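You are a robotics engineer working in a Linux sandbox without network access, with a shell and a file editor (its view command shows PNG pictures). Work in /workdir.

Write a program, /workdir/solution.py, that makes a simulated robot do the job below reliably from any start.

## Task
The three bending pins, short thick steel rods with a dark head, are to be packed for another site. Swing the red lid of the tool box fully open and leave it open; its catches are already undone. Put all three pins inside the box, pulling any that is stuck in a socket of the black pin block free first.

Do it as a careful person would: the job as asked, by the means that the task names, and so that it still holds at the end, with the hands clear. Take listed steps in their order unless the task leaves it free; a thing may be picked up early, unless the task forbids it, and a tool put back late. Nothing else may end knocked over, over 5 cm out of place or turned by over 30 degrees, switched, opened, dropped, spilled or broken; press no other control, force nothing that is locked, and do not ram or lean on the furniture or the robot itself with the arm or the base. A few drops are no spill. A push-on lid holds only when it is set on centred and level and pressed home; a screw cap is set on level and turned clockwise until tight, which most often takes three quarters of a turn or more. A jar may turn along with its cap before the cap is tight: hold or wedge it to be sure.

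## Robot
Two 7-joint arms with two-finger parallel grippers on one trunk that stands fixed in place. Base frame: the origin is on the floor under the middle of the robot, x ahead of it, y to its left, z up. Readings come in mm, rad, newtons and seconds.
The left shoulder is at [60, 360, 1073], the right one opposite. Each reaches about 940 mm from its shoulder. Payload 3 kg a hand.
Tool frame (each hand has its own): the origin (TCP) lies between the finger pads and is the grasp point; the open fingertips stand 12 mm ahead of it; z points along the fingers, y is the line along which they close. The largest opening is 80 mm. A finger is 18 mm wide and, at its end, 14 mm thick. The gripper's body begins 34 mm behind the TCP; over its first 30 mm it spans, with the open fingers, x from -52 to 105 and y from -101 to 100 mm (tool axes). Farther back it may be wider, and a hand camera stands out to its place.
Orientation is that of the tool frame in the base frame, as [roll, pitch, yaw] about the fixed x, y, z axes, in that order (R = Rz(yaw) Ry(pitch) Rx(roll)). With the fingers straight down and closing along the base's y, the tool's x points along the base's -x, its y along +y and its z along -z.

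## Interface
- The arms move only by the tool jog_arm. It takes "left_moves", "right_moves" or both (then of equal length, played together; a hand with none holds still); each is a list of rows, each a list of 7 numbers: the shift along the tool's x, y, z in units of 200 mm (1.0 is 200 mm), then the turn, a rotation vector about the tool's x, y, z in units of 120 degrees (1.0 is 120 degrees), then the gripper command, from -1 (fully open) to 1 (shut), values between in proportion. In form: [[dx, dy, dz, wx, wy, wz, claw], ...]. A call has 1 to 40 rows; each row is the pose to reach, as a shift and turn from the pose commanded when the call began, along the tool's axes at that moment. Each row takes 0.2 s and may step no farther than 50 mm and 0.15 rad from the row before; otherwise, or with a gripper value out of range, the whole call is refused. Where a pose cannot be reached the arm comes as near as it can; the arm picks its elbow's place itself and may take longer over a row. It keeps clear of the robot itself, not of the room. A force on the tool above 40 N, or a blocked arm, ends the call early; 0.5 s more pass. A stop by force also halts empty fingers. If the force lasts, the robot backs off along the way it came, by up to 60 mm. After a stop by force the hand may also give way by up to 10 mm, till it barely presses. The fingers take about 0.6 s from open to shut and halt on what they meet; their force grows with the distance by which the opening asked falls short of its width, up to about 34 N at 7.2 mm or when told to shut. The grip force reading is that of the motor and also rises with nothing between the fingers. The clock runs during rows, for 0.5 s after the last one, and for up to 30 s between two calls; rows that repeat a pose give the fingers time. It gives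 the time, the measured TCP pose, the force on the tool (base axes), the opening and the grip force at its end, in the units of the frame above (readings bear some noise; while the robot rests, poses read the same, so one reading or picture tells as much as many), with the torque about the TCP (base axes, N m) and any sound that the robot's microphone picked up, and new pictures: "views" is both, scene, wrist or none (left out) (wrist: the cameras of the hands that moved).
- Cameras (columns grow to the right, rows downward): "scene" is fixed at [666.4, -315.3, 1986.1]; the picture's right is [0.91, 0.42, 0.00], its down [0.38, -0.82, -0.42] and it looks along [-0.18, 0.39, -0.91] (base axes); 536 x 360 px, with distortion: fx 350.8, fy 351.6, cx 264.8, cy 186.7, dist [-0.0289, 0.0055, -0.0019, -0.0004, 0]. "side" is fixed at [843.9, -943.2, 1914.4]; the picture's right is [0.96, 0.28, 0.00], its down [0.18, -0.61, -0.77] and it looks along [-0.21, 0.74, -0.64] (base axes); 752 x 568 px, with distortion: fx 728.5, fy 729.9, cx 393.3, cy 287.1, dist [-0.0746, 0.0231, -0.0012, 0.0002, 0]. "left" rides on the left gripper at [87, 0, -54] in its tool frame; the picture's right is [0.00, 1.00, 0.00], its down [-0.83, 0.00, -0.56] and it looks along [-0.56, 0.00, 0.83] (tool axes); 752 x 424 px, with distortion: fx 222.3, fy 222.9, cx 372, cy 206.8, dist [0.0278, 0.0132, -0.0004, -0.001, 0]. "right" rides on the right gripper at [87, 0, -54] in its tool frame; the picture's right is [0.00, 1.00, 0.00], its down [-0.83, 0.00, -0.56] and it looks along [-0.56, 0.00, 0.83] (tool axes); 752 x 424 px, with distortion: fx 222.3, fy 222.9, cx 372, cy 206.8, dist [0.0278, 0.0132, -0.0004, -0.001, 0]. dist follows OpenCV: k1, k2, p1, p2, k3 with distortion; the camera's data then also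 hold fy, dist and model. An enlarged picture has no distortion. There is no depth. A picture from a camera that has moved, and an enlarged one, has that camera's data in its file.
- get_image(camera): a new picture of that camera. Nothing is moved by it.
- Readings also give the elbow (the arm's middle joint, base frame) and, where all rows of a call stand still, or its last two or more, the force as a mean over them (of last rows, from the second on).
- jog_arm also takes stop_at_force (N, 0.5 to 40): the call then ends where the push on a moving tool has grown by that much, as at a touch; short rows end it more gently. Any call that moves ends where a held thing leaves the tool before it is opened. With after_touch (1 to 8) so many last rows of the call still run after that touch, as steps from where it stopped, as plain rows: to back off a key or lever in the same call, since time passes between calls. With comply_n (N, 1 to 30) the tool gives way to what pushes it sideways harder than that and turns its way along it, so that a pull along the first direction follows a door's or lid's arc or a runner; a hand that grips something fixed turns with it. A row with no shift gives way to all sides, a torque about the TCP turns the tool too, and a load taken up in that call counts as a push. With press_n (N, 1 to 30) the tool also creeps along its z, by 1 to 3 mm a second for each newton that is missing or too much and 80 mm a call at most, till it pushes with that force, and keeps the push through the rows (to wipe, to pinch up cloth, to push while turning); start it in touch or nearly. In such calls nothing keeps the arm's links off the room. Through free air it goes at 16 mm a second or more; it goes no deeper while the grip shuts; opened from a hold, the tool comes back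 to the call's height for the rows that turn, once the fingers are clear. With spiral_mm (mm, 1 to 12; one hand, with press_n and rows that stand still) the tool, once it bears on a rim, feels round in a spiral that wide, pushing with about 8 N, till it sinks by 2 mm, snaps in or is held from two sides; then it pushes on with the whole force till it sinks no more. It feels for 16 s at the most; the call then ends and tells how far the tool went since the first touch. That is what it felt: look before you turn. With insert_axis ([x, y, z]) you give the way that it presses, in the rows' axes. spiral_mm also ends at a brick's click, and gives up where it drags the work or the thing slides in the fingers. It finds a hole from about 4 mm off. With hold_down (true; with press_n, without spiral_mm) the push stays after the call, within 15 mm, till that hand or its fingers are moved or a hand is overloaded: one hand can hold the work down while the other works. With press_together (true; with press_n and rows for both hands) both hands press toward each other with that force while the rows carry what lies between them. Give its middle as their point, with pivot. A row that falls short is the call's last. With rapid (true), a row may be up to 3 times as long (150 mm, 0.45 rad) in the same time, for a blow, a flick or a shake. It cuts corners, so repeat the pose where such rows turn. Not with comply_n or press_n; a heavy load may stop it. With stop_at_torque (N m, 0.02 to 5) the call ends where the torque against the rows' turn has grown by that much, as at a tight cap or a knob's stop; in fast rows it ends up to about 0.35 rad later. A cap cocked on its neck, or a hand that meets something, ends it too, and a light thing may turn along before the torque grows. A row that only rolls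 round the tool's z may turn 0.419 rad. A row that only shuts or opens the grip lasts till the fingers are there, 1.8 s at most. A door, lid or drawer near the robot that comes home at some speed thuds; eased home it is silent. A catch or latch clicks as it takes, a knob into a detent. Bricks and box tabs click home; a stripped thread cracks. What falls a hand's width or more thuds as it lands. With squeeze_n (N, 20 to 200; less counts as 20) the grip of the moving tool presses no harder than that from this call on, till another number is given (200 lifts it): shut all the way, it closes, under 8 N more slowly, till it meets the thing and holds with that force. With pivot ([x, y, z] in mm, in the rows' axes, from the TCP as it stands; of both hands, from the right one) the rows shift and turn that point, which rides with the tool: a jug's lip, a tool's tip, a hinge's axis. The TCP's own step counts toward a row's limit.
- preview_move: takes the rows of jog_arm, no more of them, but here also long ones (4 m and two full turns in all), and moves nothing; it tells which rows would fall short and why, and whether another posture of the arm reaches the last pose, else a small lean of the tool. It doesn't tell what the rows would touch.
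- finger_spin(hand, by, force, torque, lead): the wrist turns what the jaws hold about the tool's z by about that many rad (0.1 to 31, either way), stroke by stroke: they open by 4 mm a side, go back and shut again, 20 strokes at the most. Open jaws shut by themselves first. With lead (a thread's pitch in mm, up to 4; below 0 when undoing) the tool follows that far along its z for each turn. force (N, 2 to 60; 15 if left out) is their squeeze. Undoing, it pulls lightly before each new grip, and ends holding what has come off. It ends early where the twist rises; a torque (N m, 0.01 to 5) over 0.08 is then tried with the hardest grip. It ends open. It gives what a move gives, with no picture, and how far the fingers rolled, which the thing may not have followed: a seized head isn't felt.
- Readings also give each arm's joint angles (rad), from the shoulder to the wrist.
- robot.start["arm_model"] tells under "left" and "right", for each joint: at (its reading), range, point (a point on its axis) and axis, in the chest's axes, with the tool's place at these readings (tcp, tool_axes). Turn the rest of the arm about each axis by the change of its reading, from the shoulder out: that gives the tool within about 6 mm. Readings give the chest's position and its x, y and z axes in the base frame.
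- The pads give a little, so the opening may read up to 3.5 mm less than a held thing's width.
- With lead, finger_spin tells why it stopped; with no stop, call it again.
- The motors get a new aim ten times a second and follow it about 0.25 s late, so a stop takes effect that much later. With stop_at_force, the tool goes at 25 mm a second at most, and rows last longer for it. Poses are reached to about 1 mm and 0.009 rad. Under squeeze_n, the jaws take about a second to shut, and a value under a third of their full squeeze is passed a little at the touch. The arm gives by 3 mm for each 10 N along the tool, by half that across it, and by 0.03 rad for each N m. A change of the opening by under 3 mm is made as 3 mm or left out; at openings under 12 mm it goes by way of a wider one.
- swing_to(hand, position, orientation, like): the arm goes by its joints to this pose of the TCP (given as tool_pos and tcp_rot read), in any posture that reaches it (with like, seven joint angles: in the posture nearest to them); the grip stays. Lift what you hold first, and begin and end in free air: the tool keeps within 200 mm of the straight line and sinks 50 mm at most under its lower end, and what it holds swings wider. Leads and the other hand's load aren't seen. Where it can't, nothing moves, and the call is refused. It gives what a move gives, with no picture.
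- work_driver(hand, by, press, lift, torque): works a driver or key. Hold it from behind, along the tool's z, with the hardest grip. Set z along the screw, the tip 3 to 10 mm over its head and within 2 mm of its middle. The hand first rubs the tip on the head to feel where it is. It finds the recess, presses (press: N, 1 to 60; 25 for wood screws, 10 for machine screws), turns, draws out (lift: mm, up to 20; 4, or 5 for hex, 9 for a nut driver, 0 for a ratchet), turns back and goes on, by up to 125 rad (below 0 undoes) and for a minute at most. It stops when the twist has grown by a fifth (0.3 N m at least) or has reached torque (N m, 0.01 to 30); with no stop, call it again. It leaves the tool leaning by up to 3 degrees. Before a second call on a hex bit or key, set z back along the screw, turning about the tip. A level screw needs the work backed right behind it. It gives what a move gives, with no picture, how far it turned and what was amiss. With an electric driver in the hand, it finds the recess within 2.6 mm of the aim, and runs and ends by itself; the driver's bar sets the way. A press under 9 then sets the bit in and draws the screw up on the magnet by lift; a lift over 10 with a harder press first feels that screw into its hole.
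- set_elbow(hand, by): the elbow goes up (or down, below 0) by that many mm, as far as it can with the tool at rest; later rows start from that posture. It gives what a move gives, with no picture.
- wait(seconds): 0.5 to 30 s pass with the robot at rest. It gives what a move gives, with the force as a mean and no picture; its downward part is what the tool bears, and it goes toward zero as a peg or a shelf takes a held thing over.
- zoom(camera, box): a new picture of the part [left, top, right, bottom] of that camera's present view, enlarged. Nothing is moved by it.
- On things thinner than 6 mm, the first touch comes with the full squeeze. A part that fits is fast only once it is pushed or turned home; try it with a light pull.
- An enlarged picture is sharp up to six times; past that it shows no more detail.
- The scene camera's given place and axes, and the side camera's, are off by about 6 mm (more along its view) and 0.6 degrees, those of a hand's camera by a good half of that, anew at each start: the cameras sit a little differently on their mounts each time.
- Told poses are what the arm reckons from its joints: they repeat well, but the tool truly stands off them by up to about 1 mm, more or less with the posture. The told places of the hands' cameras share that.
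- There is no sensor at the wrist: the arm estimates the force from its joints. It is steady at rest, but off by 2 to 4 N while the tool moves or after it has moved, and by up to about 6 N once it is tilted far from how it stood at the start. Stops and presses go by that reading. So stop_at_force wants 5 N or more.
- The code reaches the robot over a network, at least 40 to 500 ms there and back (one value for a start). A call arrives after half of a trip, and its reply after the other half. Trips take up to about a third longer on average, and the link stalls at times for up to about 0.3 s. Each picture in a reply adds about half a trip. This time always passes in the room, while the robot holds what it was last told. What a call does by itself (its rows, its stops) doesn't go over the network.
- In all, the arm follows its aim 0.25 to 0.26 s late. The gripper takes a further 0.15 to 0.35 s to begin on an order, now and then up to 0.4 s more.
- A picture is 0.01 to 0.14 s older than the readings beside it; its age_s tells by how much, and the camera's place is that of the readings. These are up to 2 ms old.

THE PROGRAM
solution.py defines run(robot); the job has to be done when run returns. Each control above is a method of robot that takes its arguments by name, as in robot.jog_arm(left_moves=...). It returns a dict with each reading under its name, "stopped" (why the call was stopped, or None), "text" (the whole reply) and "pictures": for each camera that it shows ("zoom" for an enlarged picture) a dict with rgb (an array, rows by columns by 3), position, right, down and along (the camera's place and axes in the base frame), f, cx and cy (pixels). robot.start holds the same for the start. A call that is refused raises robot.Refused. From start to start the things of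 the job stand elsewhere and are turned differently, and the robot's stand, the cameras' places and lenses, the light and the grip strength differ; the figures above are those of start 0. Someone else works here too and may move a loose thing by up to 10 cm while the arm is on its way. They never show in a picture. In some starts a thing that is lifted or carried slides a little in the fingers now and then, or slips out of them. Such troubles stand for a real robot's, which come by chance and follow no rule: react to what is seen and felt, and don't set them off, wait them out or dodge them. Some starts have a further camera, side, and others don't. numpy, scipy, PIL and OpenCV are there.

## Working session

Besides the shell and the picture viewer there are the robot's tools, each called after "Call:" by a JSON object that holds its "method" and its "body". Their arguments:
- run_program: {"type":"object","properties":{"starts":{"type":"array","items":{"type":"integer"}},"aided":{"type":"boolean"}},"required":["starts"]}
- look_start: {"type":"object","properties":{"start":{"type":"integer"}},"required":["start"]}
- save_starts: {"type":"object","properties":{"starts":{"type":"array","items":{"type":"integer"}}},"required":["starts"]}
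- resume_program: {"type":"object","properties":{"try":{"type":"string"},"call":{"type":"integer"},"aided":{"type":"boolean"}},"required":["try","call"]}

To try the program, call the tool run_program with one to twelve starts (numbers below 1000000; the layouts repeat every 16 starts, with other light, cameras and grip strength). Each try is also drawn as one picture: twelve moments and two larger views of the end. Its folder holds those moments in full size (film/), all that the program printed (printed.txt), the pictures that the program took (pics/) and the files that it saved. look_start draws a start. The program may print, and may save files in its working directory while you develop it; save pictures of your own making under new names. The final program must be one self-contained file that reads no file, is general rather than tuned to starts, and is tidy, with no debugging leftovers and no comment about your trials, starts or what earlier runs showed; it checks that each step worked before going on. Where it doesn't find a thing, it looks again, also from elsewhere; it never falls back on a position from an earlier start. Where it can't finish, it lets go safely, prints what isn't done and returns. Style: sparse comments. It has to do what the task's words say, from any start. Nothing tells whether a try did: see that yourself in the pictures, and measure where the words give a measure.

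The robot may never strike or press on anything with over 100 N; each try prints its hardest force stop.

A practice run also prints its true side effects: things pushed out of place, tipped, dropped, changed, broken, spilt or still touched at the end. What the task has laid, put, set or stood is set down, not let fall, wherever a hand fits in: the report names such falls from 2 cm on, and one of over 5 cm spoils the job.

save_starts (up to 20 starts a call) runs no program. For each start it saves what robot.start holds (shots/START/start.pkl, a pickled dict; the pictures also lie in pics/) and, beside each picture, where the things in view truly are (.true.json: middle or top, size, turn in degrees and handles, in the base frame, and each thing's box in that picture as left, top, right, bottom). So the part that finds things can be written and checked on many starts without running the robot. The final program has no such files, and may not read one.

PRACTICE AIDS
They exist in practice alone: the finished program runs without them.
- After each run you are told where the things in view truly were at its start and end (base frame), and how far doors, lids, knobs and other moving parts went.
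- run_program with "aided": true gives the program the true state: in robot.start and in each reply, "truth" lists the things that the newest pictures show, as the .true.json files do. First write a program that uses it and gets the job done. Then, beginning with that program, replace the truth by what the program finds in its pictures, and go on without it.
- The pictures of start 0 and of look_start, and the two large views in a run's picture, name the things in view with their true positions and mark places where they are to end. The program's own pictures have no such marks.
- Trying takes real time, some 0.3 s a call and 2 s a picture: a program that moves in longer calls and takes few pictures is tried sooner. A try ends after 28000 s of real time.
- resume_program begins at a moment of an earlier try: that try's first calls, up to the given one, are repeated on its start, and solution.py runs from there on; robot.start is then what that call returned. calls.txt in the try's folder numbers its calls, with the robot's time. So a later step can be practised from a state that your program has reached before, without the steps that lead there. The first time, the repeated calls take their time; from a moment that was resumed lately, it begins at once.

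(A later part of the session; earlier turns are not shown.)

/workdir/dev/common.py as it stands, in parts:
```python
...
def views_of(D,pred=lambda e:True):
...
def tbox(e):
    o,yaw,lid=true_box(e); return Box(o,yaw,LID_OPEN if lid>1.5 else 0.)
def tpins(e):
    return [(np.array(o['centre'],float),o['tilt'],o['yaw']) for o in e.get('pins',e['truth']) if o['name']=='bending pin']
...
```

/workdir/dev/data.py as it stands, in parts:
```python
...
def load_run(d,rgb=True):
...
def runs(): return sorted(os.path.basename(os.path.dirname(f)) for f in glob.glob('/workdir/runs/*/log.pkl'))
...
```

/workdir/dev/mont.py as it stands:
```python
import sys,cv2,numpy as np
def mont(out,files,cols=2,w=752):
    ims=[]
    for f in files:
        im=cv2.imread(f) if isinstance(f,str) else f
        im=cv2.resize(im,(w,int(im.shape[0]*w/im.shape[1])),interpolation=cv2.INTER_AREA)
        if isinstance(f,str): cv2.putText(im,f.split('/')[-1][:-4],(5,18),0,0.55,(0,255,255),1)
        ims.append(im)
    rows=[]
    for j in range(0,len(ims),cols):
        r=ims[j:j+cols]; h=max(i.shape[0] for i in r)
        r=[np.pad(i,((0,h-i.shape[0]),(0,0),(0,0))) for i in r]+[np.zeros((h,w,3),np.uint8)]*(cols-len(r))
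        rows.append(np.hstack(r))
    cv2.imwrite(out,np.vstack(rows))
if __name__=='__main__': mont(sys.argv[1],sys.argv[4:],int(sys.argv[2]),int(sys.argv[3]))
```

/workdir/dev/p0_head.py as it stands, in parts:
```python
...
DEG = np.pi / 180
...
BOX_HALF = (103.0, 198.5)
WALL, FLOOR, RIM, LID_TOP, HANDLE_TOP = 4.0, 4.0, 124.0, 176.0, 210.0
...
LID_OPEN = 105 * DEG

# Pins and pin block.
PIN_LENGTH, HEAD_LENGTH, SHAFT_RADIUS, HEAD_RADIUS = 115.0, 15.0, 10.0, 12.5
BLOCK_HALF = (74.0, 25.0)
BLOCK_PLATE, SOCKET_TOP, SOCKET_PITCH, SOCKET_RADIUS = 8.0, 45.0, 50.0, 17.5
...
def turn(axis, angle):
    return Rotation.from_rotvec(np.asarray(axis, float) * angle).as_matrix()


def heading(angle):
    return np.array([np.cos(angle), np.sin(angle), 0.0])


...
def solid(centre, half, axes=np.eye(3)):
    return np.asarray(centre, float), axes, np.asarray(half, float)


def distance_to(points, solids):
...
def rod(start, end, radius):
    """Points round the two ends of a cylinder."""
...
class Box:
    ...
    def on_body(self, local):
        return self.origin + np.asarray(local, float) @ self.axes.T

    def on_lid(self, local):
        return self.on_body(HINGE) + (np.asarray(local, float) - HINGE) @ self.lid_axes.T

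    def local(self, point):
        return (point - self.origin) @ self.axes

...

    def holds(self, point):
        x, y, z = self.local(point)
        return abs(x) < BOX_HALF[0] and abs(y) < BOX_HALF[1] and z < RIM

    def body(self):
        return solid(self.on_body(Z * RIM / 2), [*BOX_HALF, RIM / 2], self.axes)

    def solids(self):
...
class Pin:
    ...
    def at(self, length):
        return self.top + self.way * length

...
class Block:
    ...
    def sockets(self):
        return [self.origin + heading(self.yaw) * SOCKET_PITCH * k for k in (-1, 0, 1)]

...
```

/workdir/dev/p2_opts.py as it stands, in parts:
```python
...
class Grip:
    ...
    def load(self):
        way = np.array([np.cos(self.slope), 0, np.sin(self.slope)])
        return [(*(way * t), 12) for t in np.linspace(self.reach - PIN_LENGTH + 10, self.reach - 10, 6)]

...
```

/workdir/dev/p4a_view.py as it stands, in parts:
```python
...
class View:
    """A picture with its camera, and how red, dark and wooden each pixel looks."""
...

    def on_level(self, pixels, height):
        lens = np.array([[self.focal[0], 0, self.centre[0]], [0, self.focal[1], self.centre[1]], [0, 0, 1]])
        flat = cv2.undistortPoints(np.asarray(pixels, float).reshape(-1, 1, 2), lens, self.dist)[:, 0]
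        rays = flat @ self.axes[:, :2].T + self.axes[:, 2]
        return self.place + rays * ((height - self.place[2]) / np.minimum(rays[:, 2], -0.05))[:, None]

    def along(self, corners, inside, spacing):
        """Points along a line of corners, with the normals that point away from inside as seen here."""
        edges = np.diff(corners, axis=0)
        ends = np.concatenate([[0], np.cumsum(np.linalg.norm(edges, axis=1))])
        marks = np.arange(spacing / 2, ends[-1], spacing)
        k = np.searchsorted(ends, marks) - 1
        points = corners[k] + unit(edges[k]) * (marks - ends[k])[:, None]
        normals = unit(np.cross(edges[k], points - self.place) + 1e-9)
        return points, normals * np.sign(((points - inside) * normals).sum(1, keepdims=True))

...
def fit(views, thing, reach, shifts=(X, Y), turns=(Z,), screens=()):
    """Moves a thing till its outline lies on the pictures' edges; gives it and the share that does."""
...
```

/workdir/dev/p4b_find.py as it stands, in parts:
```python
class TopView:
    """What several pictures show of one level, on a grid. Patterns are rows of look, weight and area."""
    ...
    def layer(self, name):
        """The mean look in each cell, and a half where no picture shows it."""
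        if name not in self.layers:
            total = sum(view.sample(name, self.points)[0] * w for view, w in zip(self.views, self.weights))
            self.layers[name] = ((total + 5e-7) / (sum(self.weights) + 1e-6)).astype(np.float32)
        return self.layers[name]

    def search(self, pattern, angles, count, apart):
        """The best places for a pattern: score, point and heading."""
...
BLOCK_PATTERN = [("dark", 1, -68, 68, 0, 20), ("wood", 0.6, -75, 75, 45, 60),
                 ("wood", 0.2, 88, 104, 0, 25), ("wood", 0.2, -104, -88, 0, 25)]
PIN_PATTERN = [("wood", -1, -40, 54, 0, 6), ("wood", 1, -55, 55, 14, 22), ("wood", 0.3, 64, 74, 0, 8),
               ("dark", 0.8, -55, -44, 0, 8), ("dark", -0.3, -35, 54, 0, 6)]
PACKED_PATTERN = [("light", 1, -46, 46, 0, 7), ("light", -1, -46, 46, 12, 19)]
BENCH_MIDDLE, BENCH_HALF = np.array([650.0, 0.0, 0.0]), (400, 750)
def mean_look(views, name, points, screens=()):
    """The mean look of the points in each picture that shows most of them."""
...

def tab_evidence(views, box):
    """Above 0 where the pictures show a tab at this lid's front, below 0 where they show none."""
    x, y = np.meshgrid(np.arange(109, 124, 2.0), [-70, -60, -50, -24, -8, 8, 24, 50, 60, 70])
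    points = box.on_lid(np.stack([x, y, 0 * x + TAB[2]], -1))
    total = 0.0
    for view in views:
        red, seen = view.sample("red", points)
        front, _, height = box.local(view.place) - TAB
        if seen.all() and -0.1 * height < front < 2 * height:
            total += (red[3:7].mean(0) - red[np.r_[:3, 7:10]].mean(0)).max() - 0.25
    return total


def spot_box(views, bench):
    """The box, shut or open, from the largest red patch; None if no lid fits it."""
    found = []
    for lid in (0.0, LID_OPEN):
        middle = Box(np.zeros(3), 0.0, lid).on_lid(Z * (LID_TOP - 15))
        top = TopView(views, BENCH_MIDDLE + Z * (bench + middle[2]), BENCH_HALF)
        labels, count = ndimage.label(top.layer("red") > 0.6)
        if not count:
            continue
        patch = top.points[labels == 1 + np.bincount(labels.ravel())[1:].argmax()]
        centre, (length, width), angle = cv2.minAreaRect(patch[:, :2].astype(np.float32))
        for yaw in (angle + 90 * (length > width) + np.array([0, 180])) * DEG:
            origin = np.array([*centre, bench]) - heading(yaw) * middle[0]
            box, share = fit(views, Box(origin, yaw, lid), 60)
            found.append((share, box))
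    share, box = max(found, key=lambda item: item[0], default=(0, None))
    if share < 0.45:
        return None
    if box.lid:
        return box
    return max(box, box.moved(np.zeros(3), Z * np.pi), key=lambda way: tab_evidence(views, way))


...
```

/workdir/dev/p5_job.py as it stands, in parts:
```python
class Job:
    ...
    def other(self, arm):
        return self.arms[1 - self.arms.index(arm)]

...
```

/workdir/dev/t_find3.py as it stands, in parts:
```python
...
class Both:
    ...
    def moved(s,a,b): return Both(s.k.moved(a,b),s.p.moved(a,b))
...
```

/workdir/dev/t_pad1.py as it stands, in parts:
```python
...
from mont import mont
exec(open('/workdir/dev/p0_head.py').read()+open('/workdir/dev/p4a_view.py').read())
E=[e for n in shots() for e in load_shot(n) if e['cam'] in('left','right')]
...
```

View /workdir/view/m_c.png

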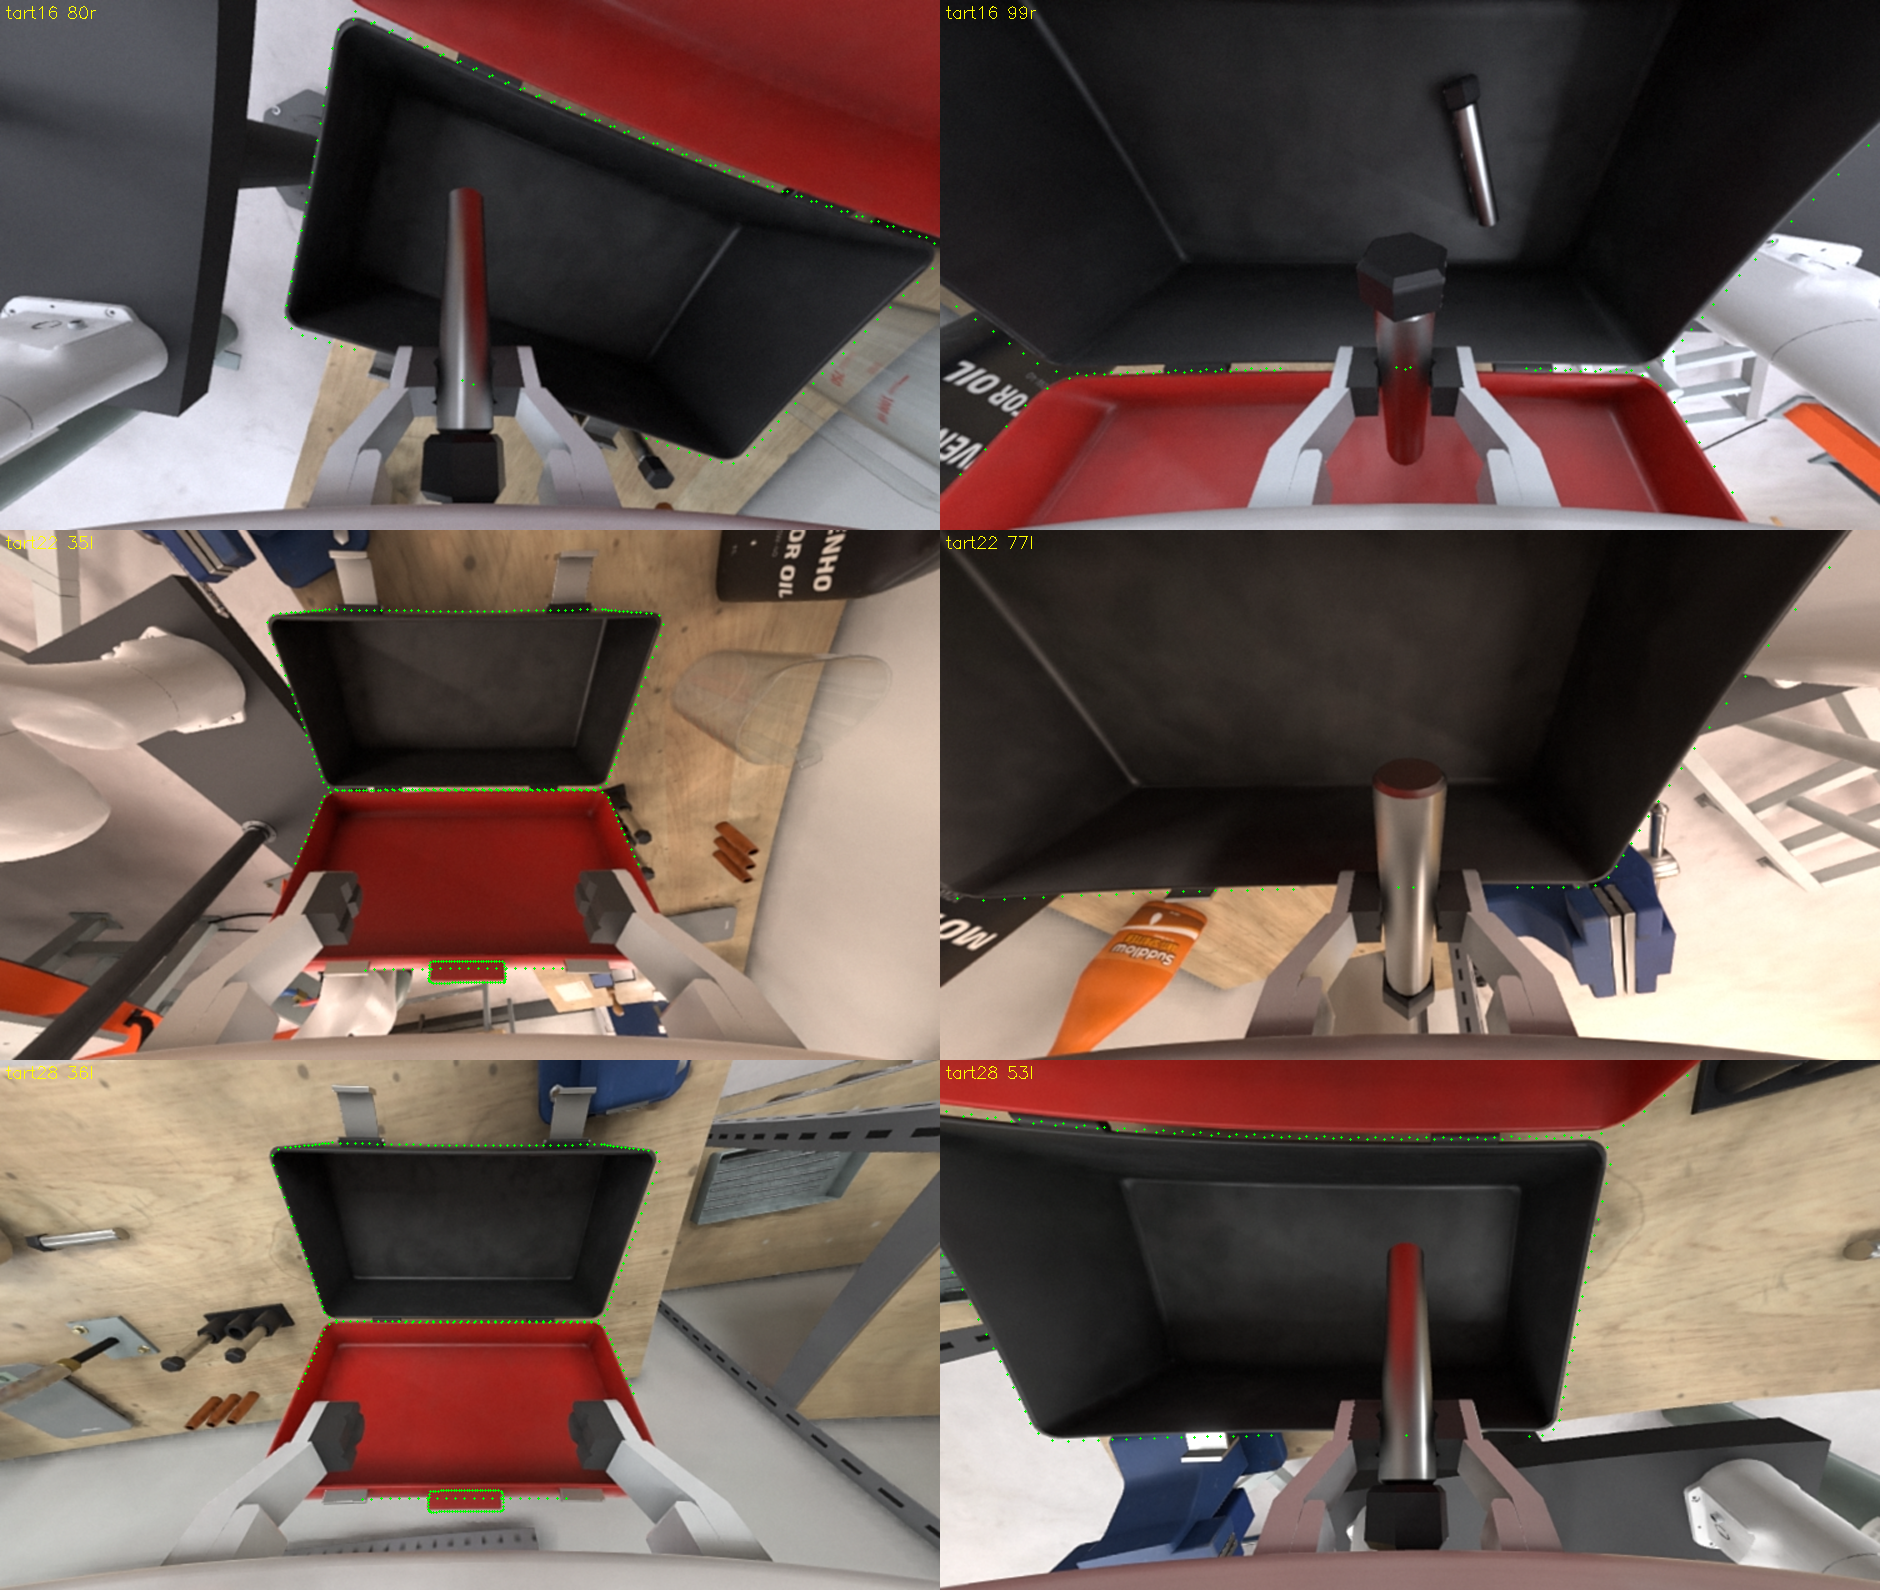

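```bash
cd /workdir; sed -i 's/,1\.5,(/,2,(/g; s/400,400/520,520/g' dev/t_find3.py; python3 dev/t_find3.py | cut -c1-130
```

```text
start16 44 LY h124 (1.56 0.93 0.98 d1) (0.98 0.46 1.00 d174) (0.93 0.35 1.00 d177) (0.77 0.27 0.00 d128) (0.73 0.35 0.00 d95) 0.2s
start16 46 LY h59 (1.54 0.93 1.00 d1) (0.92 0.49 0.89 d165) (0.85 0.45 0.91 d184) (0.77 0.46 0.00 d169) (0.75 0.25 0.00 d116) 0.2s
start16 71 UP [-1.7 -0.3] 0.68 [-0.3 -0.3] 0.54 [0.99]
start16 73 UP [-1.4 -0.9] 0.69 [-0.6 -0.9] 0.55 [0.98]
start16 89 LY h129 (1.34 0.65 0.72 d2) (0.73 0.31 0.00 d10) (0.67 0.35 0.72 d70) (0.65 0.69 0.00 d86) (0.63 0.67 0.00 d73) 0.2s
start16 91 LY h64 (1.30 0.61 1.00 d3) (0.79 0.93 0.00 d135) (0.79 0.49 0.00 d79) (0.68 0.29 0.96 d71) (0.66 0.04 1.00 d44) 0.2s
start16 107 UP [-2.9 -0.4] 0.69 [-0.7 -0.4] 0.58 [0.93]
start16 109 UP [-1.9 -0.3] 0.64 [-0.5 -0.1] 0.51 [0.99]
start19 44 LY h127 (1.64 0.86 0.67 d2) (0.75 0.33 0.00 d209) (0.69 0.30 0.32 d168) (0.65 0.30 0.36 d21) (0.65 0.22 0.00 d132) 0.2s
start19 46 LY h62 (1.18 1.00 0.00 d3) (0.93 0.64 0.78 d240) (0.82 0.29 0.00 d201) (0.67 0.20 1.00 d125) (0.65 0.16 0.00 d238) 0.2s
start19 76 LY h129 (1.54 0.86 0.60 d1) (0.63 0.30 0.41 d20) (0.61 0.30 0.54 d80) (0.60 0.82 0.00 d135) (0.60 0.27 0.47 d64) 0.2s
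start19 78 LY h63 (1.41 0.86 0.43 d3) (0.87 0.79 0.00 d133) (0.75 0.36 0.41 d102) (0.61 0.43 0.37 d81) (0.60 0.32 0.37 d56) 0.2s
start19 108 UP [ 0.7 -7. ] 0.00 [ 0.7 -7. ] 0.00 []
start19 122 UP [-1.6  2.2] 0.00 [-1.6  2.2] 0.00 []
start19 136 UP [ 3.1 -1.2] 0.00 [ 3.1 -1.2] 0.00 []
start19 161 UP [-0.6 -0.2] 0.68 [ 0.7 -0.2] 0.57 [1.]
start19 163 UP [-0.8 -0.4] 0.71 [ 0.9 -0.3] 0.57 [1.]
start19 184 LY h125 (1.50 0.77 0.50 d16) (0.64 0.28 0.50 d29) (0.62 0.22 0.58 d71) (0.61 0.27 0.54 d54) (0.60 0.23 0.61 d76) 0.2s
start19 186 LY h60 (1.52 0.86 0.37 d1) (0.68 0.35 0.53 d68) (0.67 0.29 0.55 d29) (0.65 0.37 0.50 d69) (0.64 0.30 0.42 d26) 0.2s
start19 206 UP [-0.5  0.1] 0.72 [-0.  -0.4] 0.58 [1.]
start19 208 UP [-2.5  0.1] 0.67 [-0.4 -0.1] 0.56 [1.]
start19 227 LY h126 (1.62 0.94 0.94 d1) (0.96 0.40 0.93 d91) (0.82 0.31 1.00 d110) (0.79 0.34 1.00 d101) (0.77 0.47 0.94 d158) 0.2
start19 229 LY h61 (1.54 0.94 0.90 d1) (0.80 0.64 1.00 d129) (0.76 0.48 1.00 d63) (0.72 0.43 1.00 d116) (0.71 0.11 0.79 d136) 0.2s
start22 41 UP [-3.7 -0.4] 0.69 [-2.9 -0.5] 0.57 [1.]
start22 43 UP [-3.2 -0.3] 0.70 [-2.1 -0.2] 0.58 [0.99]
start22 64 LY h124 (1.34 0.77 0.60 d6) (1.21 0.82 0.34 d150) (0.92 0.50 1.00 d127) (0.92 0.28 0.57 d112) (0.76 0.28 1.00 d54) 0.2s
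start22 66 LY h60 (1.38 0.87 0.41 d3) (0.82 0.53 0.00 d130) (0.64 0.27 0.70 d108) (0.62 0.78 0.82 d101) (0.60 0.33 0.66 d107) 0.2s
start22 87 LY h124 (1.55 0.92 1.00 d1) (1.05 0.33 0.99 d172) (0.95 0.35 1.00 d195) (0.86 0.52 1.00 d84) (0.83 0.22 0.00 d84) 0.2s
start22 89 LY h59 (1.51 0.91 1.00 d1) (0.93 0.39 1.00 d168) (0.91 0.27 0.00 d104) (0.82 0.32 0.00 d83) (0.76 0.42 0.62 d182) 0.2s
start22 107 LY h124 (1.52 0.75 0.39 d14) (0.62 0.31 0.47 d22) (0.61 0.25 0.61 d67) (0.61 0.42 0.00 d96) (0.60 0.33 0.42 d97) 0.2s
start22 109 LY h60 (1.40 0.79 0.38 d3) (0.77 0.26 0.00 d113) (0.64 0.23 0.61 d63) (0.63 0.30 0.00 d142) (0.62 0.40 0.00 d93) 0.2s
start22 130 UP [-3.9 -0.1] 0.45 [-3.3 -0.2] 0.50 [0.79]
start22 132 UP [-2.1 -0.1] 0.58 [-1.5 -0.2] 0.55 [0.95]
start22 153 LY h125 (1.57 0.77 0.57 d15) (0.70 0.30 0.65 d32) (0.69 0.46 0.00 d157) (0.68 0.41 0.00 d139) (0.66 0.33 0.68 d84) 0.2
start22 155 LY h60 (1.55 0.86 0.61 d2) (0.69 0.31 0.59 d65) (0.69 0.35 0.61 d67) (0.67 0.32 0.80 d28) (0.65 0.42 0.61 d80) 0.2s
start28 42 UP [-0.5 -2.9] 0.65 [ 0.  -2.6] 0.60 [0.97]
start28 44 UP [-2.8 -2. ] 0.66 [-0.3 -1.3] 0.57 [0.99]
start28 63 UP [-0.8 -1.9] 0.74 [ 0.2 -1.7] 0.55 [0.98]
start28 65 UP [-2.3 -1.7] 0.73 [-1.1 -1.3] 0.56 [1.]
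start28 82 LY h127 (1.66 0.88 0.77 d3) (0.67 0.33 0.49 d195) (0.67 0.29 0.43 d20) (0.67 0.40 0.49 d171) (0.65 0.30 0.93 d56) 0.2s
start28 84 LY h62 (1.46 0.86 0.54 d4) (1.05 0.55 0.27 d97) (1.02 0.65 0.00 d179) (0.77 0.22 1.00 d158) (0.68 0.23 0.00 d146) 0.2s
```

View /workdir/view/m_c.png

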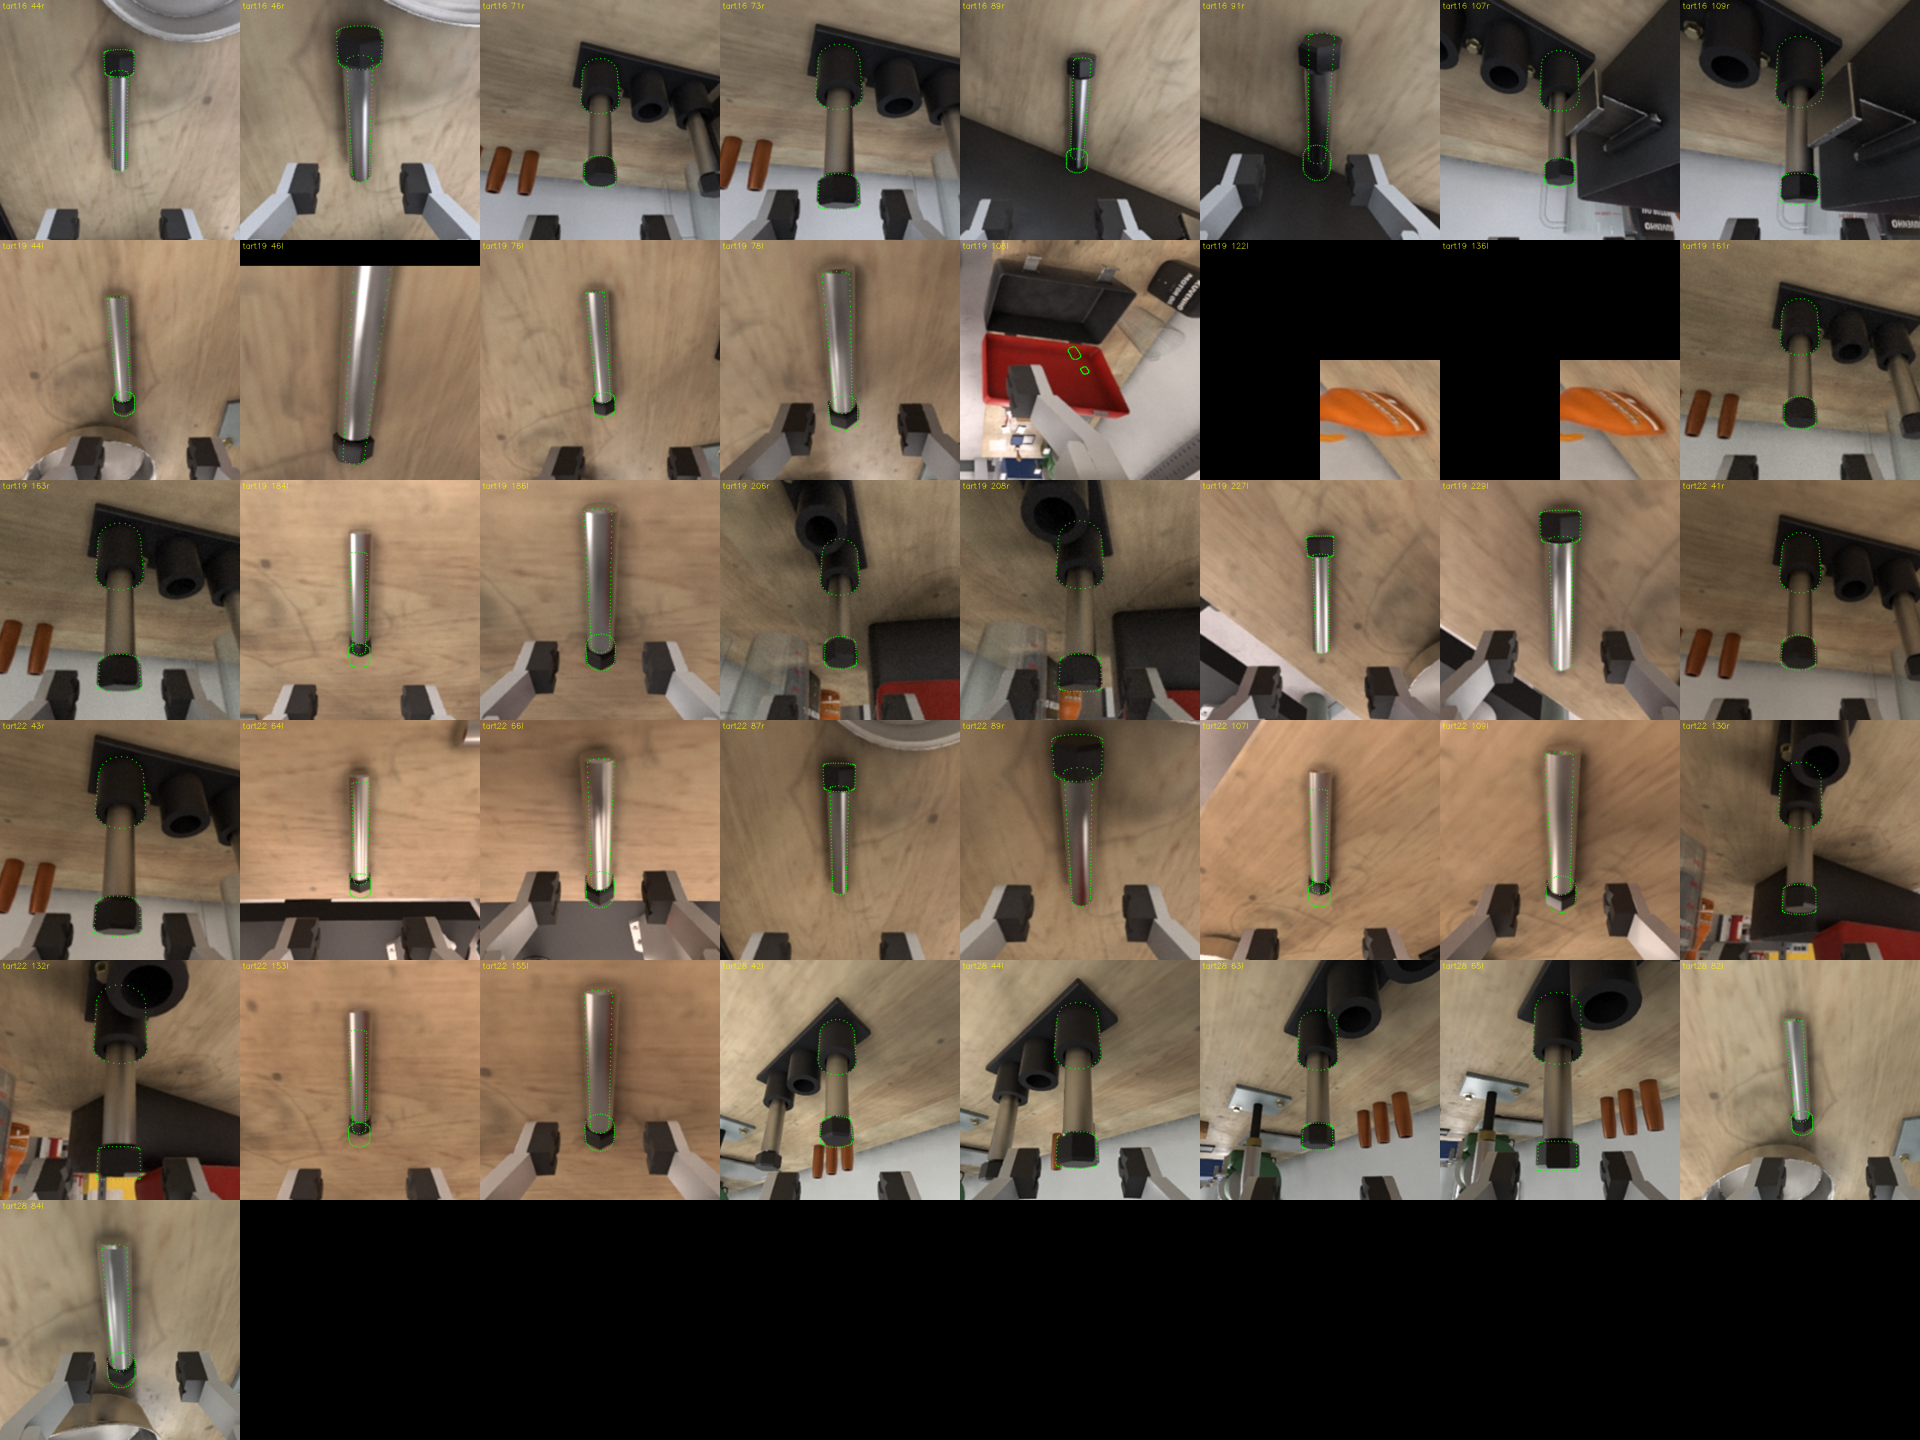

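```bash
cd /workdir; python3 - <<'EOF'
import pickle,glob,re,collections
C=collections.Counter()
for f in glob.glob('runs/*/log.pkl'):
    L=pickle.load(open(f,'rb'))
    for name,st,kw,rep,cpu in (L['log'] if isinstance(L,dict) else []):
        t=rep.get('refused') or rep.get('text','')
        for l in t.split('\n'):
            if not re.match(r'(left|right)_|clock|chest|truth',l): C[(name,re.sub(r'-?[\d.]+','#',l)[:230])]+=1
for k,v in C.most_common(25): print(v,k)
EOF
grep -rhi "short" runs/*/printed.txt runs/*/calls.txt | cut -c1-300 | head -5
cat > dev/t_lay.py <<'EOF'
exec(open('/workdir/dev/common.py').read())
rng=np.random.default_rng(0)
for r in (sys.argv[1:] or [x for x in runs() if x>='006']):
    for e in views_of(load_run(r),lambda e:'/lay/' in e['tag'] and e['opening']<28):
        b=tbox(e); v=e['view']
        if not b.holds(e['pose'][0]*[1,1,0]+Z*950): continue
        f,s=fit([v],b.moved(rng.normal(0,2,3)*[1,1,0],0*Z),12); o=[]
        for k in range(4):
            g=b.moved(heading(rng.uniform(0,7))*rng.uniform(30,100),0*Z); f1,s1=fit([v],g,12); f2,s2=fit([v],g,110); o.append(f'{s1:.2f}/{s2:.2f},{np.linalg.norm(f2.origin-b.origin):.0f}')
        print(r[-7:],e['i'],b.local(f.origin).round(1)[:2],f'{(f.yaw-b.yaw)/DEG:.1f} s{s:.2f}',*o)
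EOF
python3 dev/t_lay.py
```

```text
142 ('get_image', 'taken')
115 ('jog_arm', "left joints allow a turn about the tool's z of: [#, #]")
80 ('jog_arm', "right joints allow a turn about the tool's z of: [#, #]")
1 ('swing_to', 'it found no way there; nothing moved')
1 ('jog_arm', 'heard: thud, thud')
1 ('swing_to', 'heard: thud')
1 ('swing_to', 'stopped (right hand): the held thing left the tool; the commanded pose is now the measured one')
{'stopped': None, 'text': 'right hand would fall short: row 3 (row 3: the arm is stretched; short by 521.0 mm and 0.0 rad; no clear posture reaches the last pose from here)', 'right hand would fall short': 'row 3 (row 3: the arm is stretched; short by 521.0 mm and 0.0 rad; no clear posture reaches t
start16 80 [-2.3 -1.6] -0.4 s0.98 0.62/0.98,3 0.62/0.98,3 0.01/0.98,3 0.51/0.98,3
start16 99 [-0.9  3.1] 0.2 s0.90 0.16/0.90,3 0.59/0.90,3 0.05/0.90,3 0.58/0.90,3
start16 117 [-2.2 -2. ] -0.3 s0.97 0.02/0.97,3 0.01/0.97,3 0.20/0.97,3 0.69/0.97,3
start19 195 [-1.6 -1.8] 0.4 s0.93 0.02/0.48,28 0.13/0.93,2 0.00/0.93,2 0.02/0.93,2
start19 239 [-0.5 -0.6] 0.5 s0.96 0.41/0.96,1 0.03/0.96,1 0.01/0.15,73 0.08/0.96,1
start22 77 [-3.1 -1.7] 0.7 s0.82 0.45/0.82,3 0.48/0.82,4 0.02/0.84,3 0.08/0.84,3
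start22 119 [-1.8 -0.5] 0.6 s0.79 0.07/0.56,5 0.27/0.79,2 0.06/0.79,2 0.40/0.63,2
start22 166 [-3.7 -2.4] 0.6 s0.80 0.10/0.80,4 0.02/0.60,10 0.45/0.56,10 0.02/0.50,54
start28 53 [-1.9 -1. ] -0.1 s0.98 0.58/0.98,2 0.26/0.98,2 0.23/0.98,2 0.06/0.98,2
start28 72 [0.2 0.8] -0.1 s0.97 0.04/0.97,1 0.02/0.97,1 0.18/0.97,1 0.08/0.97,1
start28 91 [-0.1  4.5] 0.4 s0.95 0.12/0.95,5 0.17/0.57,55 0.06/0.95,5 0.10/0.95,5
```

```bash
cd /workdir/dev; python3 - <<'EOF'
p='p4b_find.py'; s=open(p).read()
head=s[:s.index('def spot_box')]
tail='''def facing_right_way(views, box):
    if box.lid:
        return box
    return max(box, box.moved(np.zeros(3), Z * np.pi), key=lambda way: tab_evidence(views, way))


def spot_box(views, bench):
    """The box, shut or open, from the largest red patch; None if no lid fits it."""
    found = []
    for lid in (0.0, LID_OPEN):
        middle = Box(np.zeros(3), 0.0, lid).on_lid(Z * (LID_TOP - 15))
        top = TopView(views, BENCH_MIDDLE + Z * (bench + middle[2]), BENCH_HALF)
        patch = top.points[large_patches(top.layer("red") > 0.6, 1.0)]
        if len(patch) < 100:
            continue
        centre, (length, width), angle = cv2.minAreaRect(patch[:, :2].astype(np.float32))
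        for yaw in (angle + 90 * (length > width) + np.array([0, 180])) * DEG:
            origin = np.array([*centre, bench]) - heading(yaw) * middle[0]
            found.append(fit(views, Box(origin, yaw, lid), 60))
    box, share = best_fit(found)
    return facing_right_way(views, box) if share > 0.45 else None


def refind_box(view, guess):
    """The box near where it was, with its lid at any angle; None if the picture doesn't bear that out."""
    box, share = fit([view], guess, 30)
    if share < 0.72:
        others = [fit([view], replace(guess, lid=angle), 12) for angle in np.linspace(0, LID_OPEN, 22)]
        box, share = best_fit([(box, share), fit([view], guess, 110)] + others)
    return facing_right_way([view], box) if share > 0.6 else None


def spot_block(views, box):
    screens = box.screens()
    top = TopView(views, BENCH_MIDDLE + Z * (box.origin[2] + 12), BENCH_HALF, screens)
    found = []
    for score, place, yaw in top.search(BLOCK_PATTERN, np.arange(0, 180, 10) * DEG, 4, 60):
        block, share = fit(views, Block(place - Z * 12, yaw), 20, screens=screens)
        found.append((block, score + 2 * share))
    block, score = best_fit(found)
    return block if score > 1.3 else None


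def has_head(views, pin, screens):
    looks = mean_look(views, "dark", rod(pin.at(3), pin.at(HEAD_LENGTH - 3), 5), screens)
    return min(looks, default=0) > 0.4


def standing_pins(views, box, block):
    """A socket holds a pin if every picture is dark where its head would be."""
    pins = [Pin(socket + Z * (BLOCK_PLATE + PIN_LENGTH), -Z) for socket in block.sockets()]
    return [pin for pin in pins if has_head(views, pin, box.solids())]


def lying_pins(views, screens, centre, half):
    """Steel rods with a dark end on the wood, the clearest first."""
    found = []
    for score, place, yaw in TopView(views, centre, half, screens).search(
            PIN_PATTERN, np.arange(0, 360, 7.5) * DEG, 7, (70, 16)):
        if score > 1:
            pin, share = fit(views, Pin(place - heading(yaw) * PIN_LENGTH / 2, heading(yaw)), 8, screens=screens)
            red = mean_look(views, "red", rod(pin.at(60), pin.at(PIN_LENGTH - 5), 4), screens)
            if share > 0.55 and score + share > 1.85 and min(red, default=0) < 0.4:
                found.append((score + share, pin))
    return distinct([pin for _, pin in sorted(found, key=lambda item: -item[0])])


def packed_pins(views, box):
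    """Bright streaks on the dark floor of the box."""
    top = TopView(views, box.on_body(Z * (FLOOR + 14)), np.array(BOX_HALF) - WALL - 3, box.solids(), box.yaw)
    top.layers["light"] = np.where(top.known, top.layer("light") - np.median(top.layer("light")) + 0.5, 0.5)
    streaks = top.search(PACKED_PATTERN, np.arange(0, 180, 5) * DEG, PINS, (85, 15))
    return distinct([Pin(place - heading(yaw) * PIN_LENGTH / 2 - Z * 3, heading(yaw))
                     for score, place, yaw in streaks if score > 0.56])


def distinct(pins):
    return [pin for k, pin in enumerate(pins)
            if all(distance_to(pin.middle, other.solids()) > 3 for other in pins[:k])]


@dataclass
class Socketed:
    """A standing pin together with its block, whose long edges steady the fit."""
    pin: Pin
    block: Block

    @property
    def middle(self):
        return self.pin.middle

    def moved(self, shift, spin):
        return Socketed(self.pin.moved(shift, spin), self.block.moved(shift, spin))

    def edges(self, view):
        return [*self.pin.edges(view), *self.block.edges(view)]


def refind_pin(view, pin, box, block):
    """The pin as seen from close by, or None."""
    screens = box.screens()
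    if pin.upright:
        found, share = fit([view], Socketed(pin, block), 10, turns=(), screens=screens)
        return found.pin if share > 0.3 and has_head([view], found.pin, screens) else None
    near = lying_pins([view], screens + (block.solids() if block else []), pin.middle, (170, 170))
    return min(near, key=lambda other: np.linalg.norm(other.middle - pin.middle), default=None)


class Worktop:
    """How far the bench reaches, and the bare spots on it."""

    def __init__(self, views, box, pins):
        solids = [part for pin in pins for part in pin.solids()]
        top = TopView(views, BENCH_MIDDLE + Z * box.origin[2], BENCH_HALF, box.screens() + solids)
        wood = (top.layer("wood") > 0.6) | (distance_to(top.points, solids) < 20)
        wood = large_patches(ndimage.binary_closing(wood, iterations=3), 0.2)
        centre, size, angle = cv2.minAreaRect(top.points[wood][:, :2].astype(np.float32))
        self.extent = solid([*centre, 0], [size[0] / 2, size[1] / 2, 1e4], turn(Z, angle * DEG))
        bare = ndimage.distance_transform_edt(wood) * top.STEP > 80
        self.spots = top.points[::10, ::10][bare[::10, ::10]]

    def margin(self, points):
        return -distance_to(points, [self.extent])
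'''
head=head.replace('''def tab_evidence''','''def large_patches(mask, share):
    """The patches of a mask that have at least this share of the largest one's area."""
    labels, _ = ndimage.label(mask)
    areas = np.bincount(labels[mask], minlength=1)
    return mask & (areas[labels] >= share * areas.max())


def best_fit(fits):
    return max(fits, key=lambda item: item[1], default=(None, 0))


def tab_evidence''')
open(p,'w').write(head+tail)

p='p0_head.py'; s=open(p).read()
s=s.replace('''    def holds(self, point):
        x, y, z = self.local(point)
        return abs(x) < BOX_HALF[0] and abs(y) < BOX_HALF[1] and z < RIM

    def body(self):
        return solid(self.on_body(Z * RIM / 2), [*BOX_HALF, RIM / 2], self.axes)
''','''    def covers(self, points):
        return (np.abs(self.local(points)[..., :2]) < BOX_HALF).all(-1)

    def screens(self):
        return self.solids() + [solid(self.on_body(Z * RIM / 2), [*BOX_HALF, RIM / 2], self.axes)]
''')
s=s.replace("# Pins and pin block.\n","# Pins and pin block.\nPINS = 3\n")
open(p,'w').write(s)
p='p4a_view.py'; s=open(p).read()
a=s.index("    def on_level"); b=s.index("    def along")
open('onlevel.txt','w').write(s[a:b])
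open(p,'w').write(s[:a]+s[b:])
s=open('common.py').read()
s+='''
import textwrap; exec(textwrap.dedent(open('/workdir/dev/onlevel.txt').read())); View.on_level=on_level
Box.holds=lambda s,p: bool(s.covers(p)) and p[2]<s.origin[2]+RIM
def wrap(a): return (a/DEG+180)%360-180
'''
open('common.py','w').write(s)
EOF
cat > t_find4.py <<'EOF'
exec(open('/workdir/dev/common.py').read())
ims=[]
for r in (sys.argv[1:] or [x for x in runs() if x>='006']):
    D=views_of(load_run(r)); blk=None; out=[]; fp=miss=n=0
    S=[e for e in D if 'look_over' in e['tag']][:2]; b=tbox(S[0]); V=[e['view'] for e in S]; blk=spot_block(V,b); st=standing_pins(V,b,blk)
    ly=lying_pins(V,b.screens()+blk.solids()+sum([p.solids() for p in st],[]),BENCH_MIDDLE+Z*911,BENCH_HALF)
    V2=[e['view'] for e in D if e['i']<=S[-1]['i']]
    W=Worktop(V2,b,st+ly); top=TopView(V2,BENCH_MIDDLE+Z*900,BENCH_HALF,b.screens())
    im=cv2.cvtColor((top.layer('wood')*255).astype(np.uint8),cv2.COLOR_GRAY2BGR); im[np.abs(W.margin(top.points))<3]=(0,0,255)
    for p in W.spots: cv2.circle(im,(int((p[1]+750)/3),int((p[0]-250)/3)),2,(0,160,0),-1)
    ims.append(im[::-1,::-1].copy())
    print(r,'block',blk.origin.round(),len(st),len(ly),'spots',len(W.spots),'z',fit(V2,b,10,(X,Y,Z))[0].origin[2].round(1))
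    for e in D:
        if 'look' not in e['tag'] and e['i']>0: continue
        b=tbox(e); P=[c for c,t,y in tpins(e) if t>45 and not b.holds(c) and c[2]>890]
        L=lying_pins([e['view']],b.screens()+blk.solids()+sum([p.solids() for p in st],[]),BENCH_MIDDLE+Z*911,BENCH_HALF)
        bad=[p.middle.round() for p in L if min([np.linalg.norm(p.middle-c) for c in P],default=99)>25]
        out.append(f"{e['i']}{'b' if 'at_box' in e['tag'] else ''}:{len(L)-len(bad)}/{len(P)}"+(f' FP{bad}' if bad else ''))
    print('   ',*out)
mont('/workdir/view/m_c.png',ims[:8],2,750)
EOF
python3 t_find4.py
```

```text
006_start16 block [798. -80. 900.] 3 1 spots 165 z 900.5
    0:1/1 0:1/1 4b:0/1 9:1/1 12:1/1 15:1/1 37b:0/1 57b:1/1 61:1/1 64:1/1 67:1/1 129b:0/0
006_start19 block [ 750. -130.  900.] 2 1 spots 154 z 901.5
    0:1/1 FP[array([ 974., -350.,  911.])] 0:1/1 5b:1/1 9:1/1 12:1/1 15:1/1 36b:0/1 54b:0/1 59:1/1 62:1/1 65:1/1 88b:0/1 92:0/1 95:0/1 98:0/1 FP[array([ 990., -266.,  911.])] 112b:0/0 115:0/0 118:0/0 127b:0/0 130:0/0 132:0/0 141b:0/0 149:0/0 152:0/0 155:0/0 247b:0/0 251:0/0 254:0/0 257:0/0 262b:0/0 266:0/0 269:0/0 272:0/0 277b:0/0 281:0/0 284:0/0 287:0/0 292b:0/0 297:0/0 300:0/0 303:0/0
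006_start22 block [ 747. -179.  900.] 2 1 spots 181 z 899.5
    0:1/1 FP[array([ 953., -301.,  911.]), array([ 968., -397.,  911.])] 0:1/1 4b:1/1 8:1/1 11:1/1 14:1/1 35b:0/1 174b:0/0
006_start28 block [ 750. -130.  900.] 2 1 spots 150 z 901.6
    0:1/1 FP[array([ 995., -358.,  911.]), array([ 996., -263.,  911.]), array([ 981., -304.,  911.])] 0:1/1 4b:1/1 FP[array([ 776., -486.,  911.])] 8:1/1 11:1/1 14:1/1 36b:1/1 97b:0/0 FP[array([ 777., -488.,  911.])]
```

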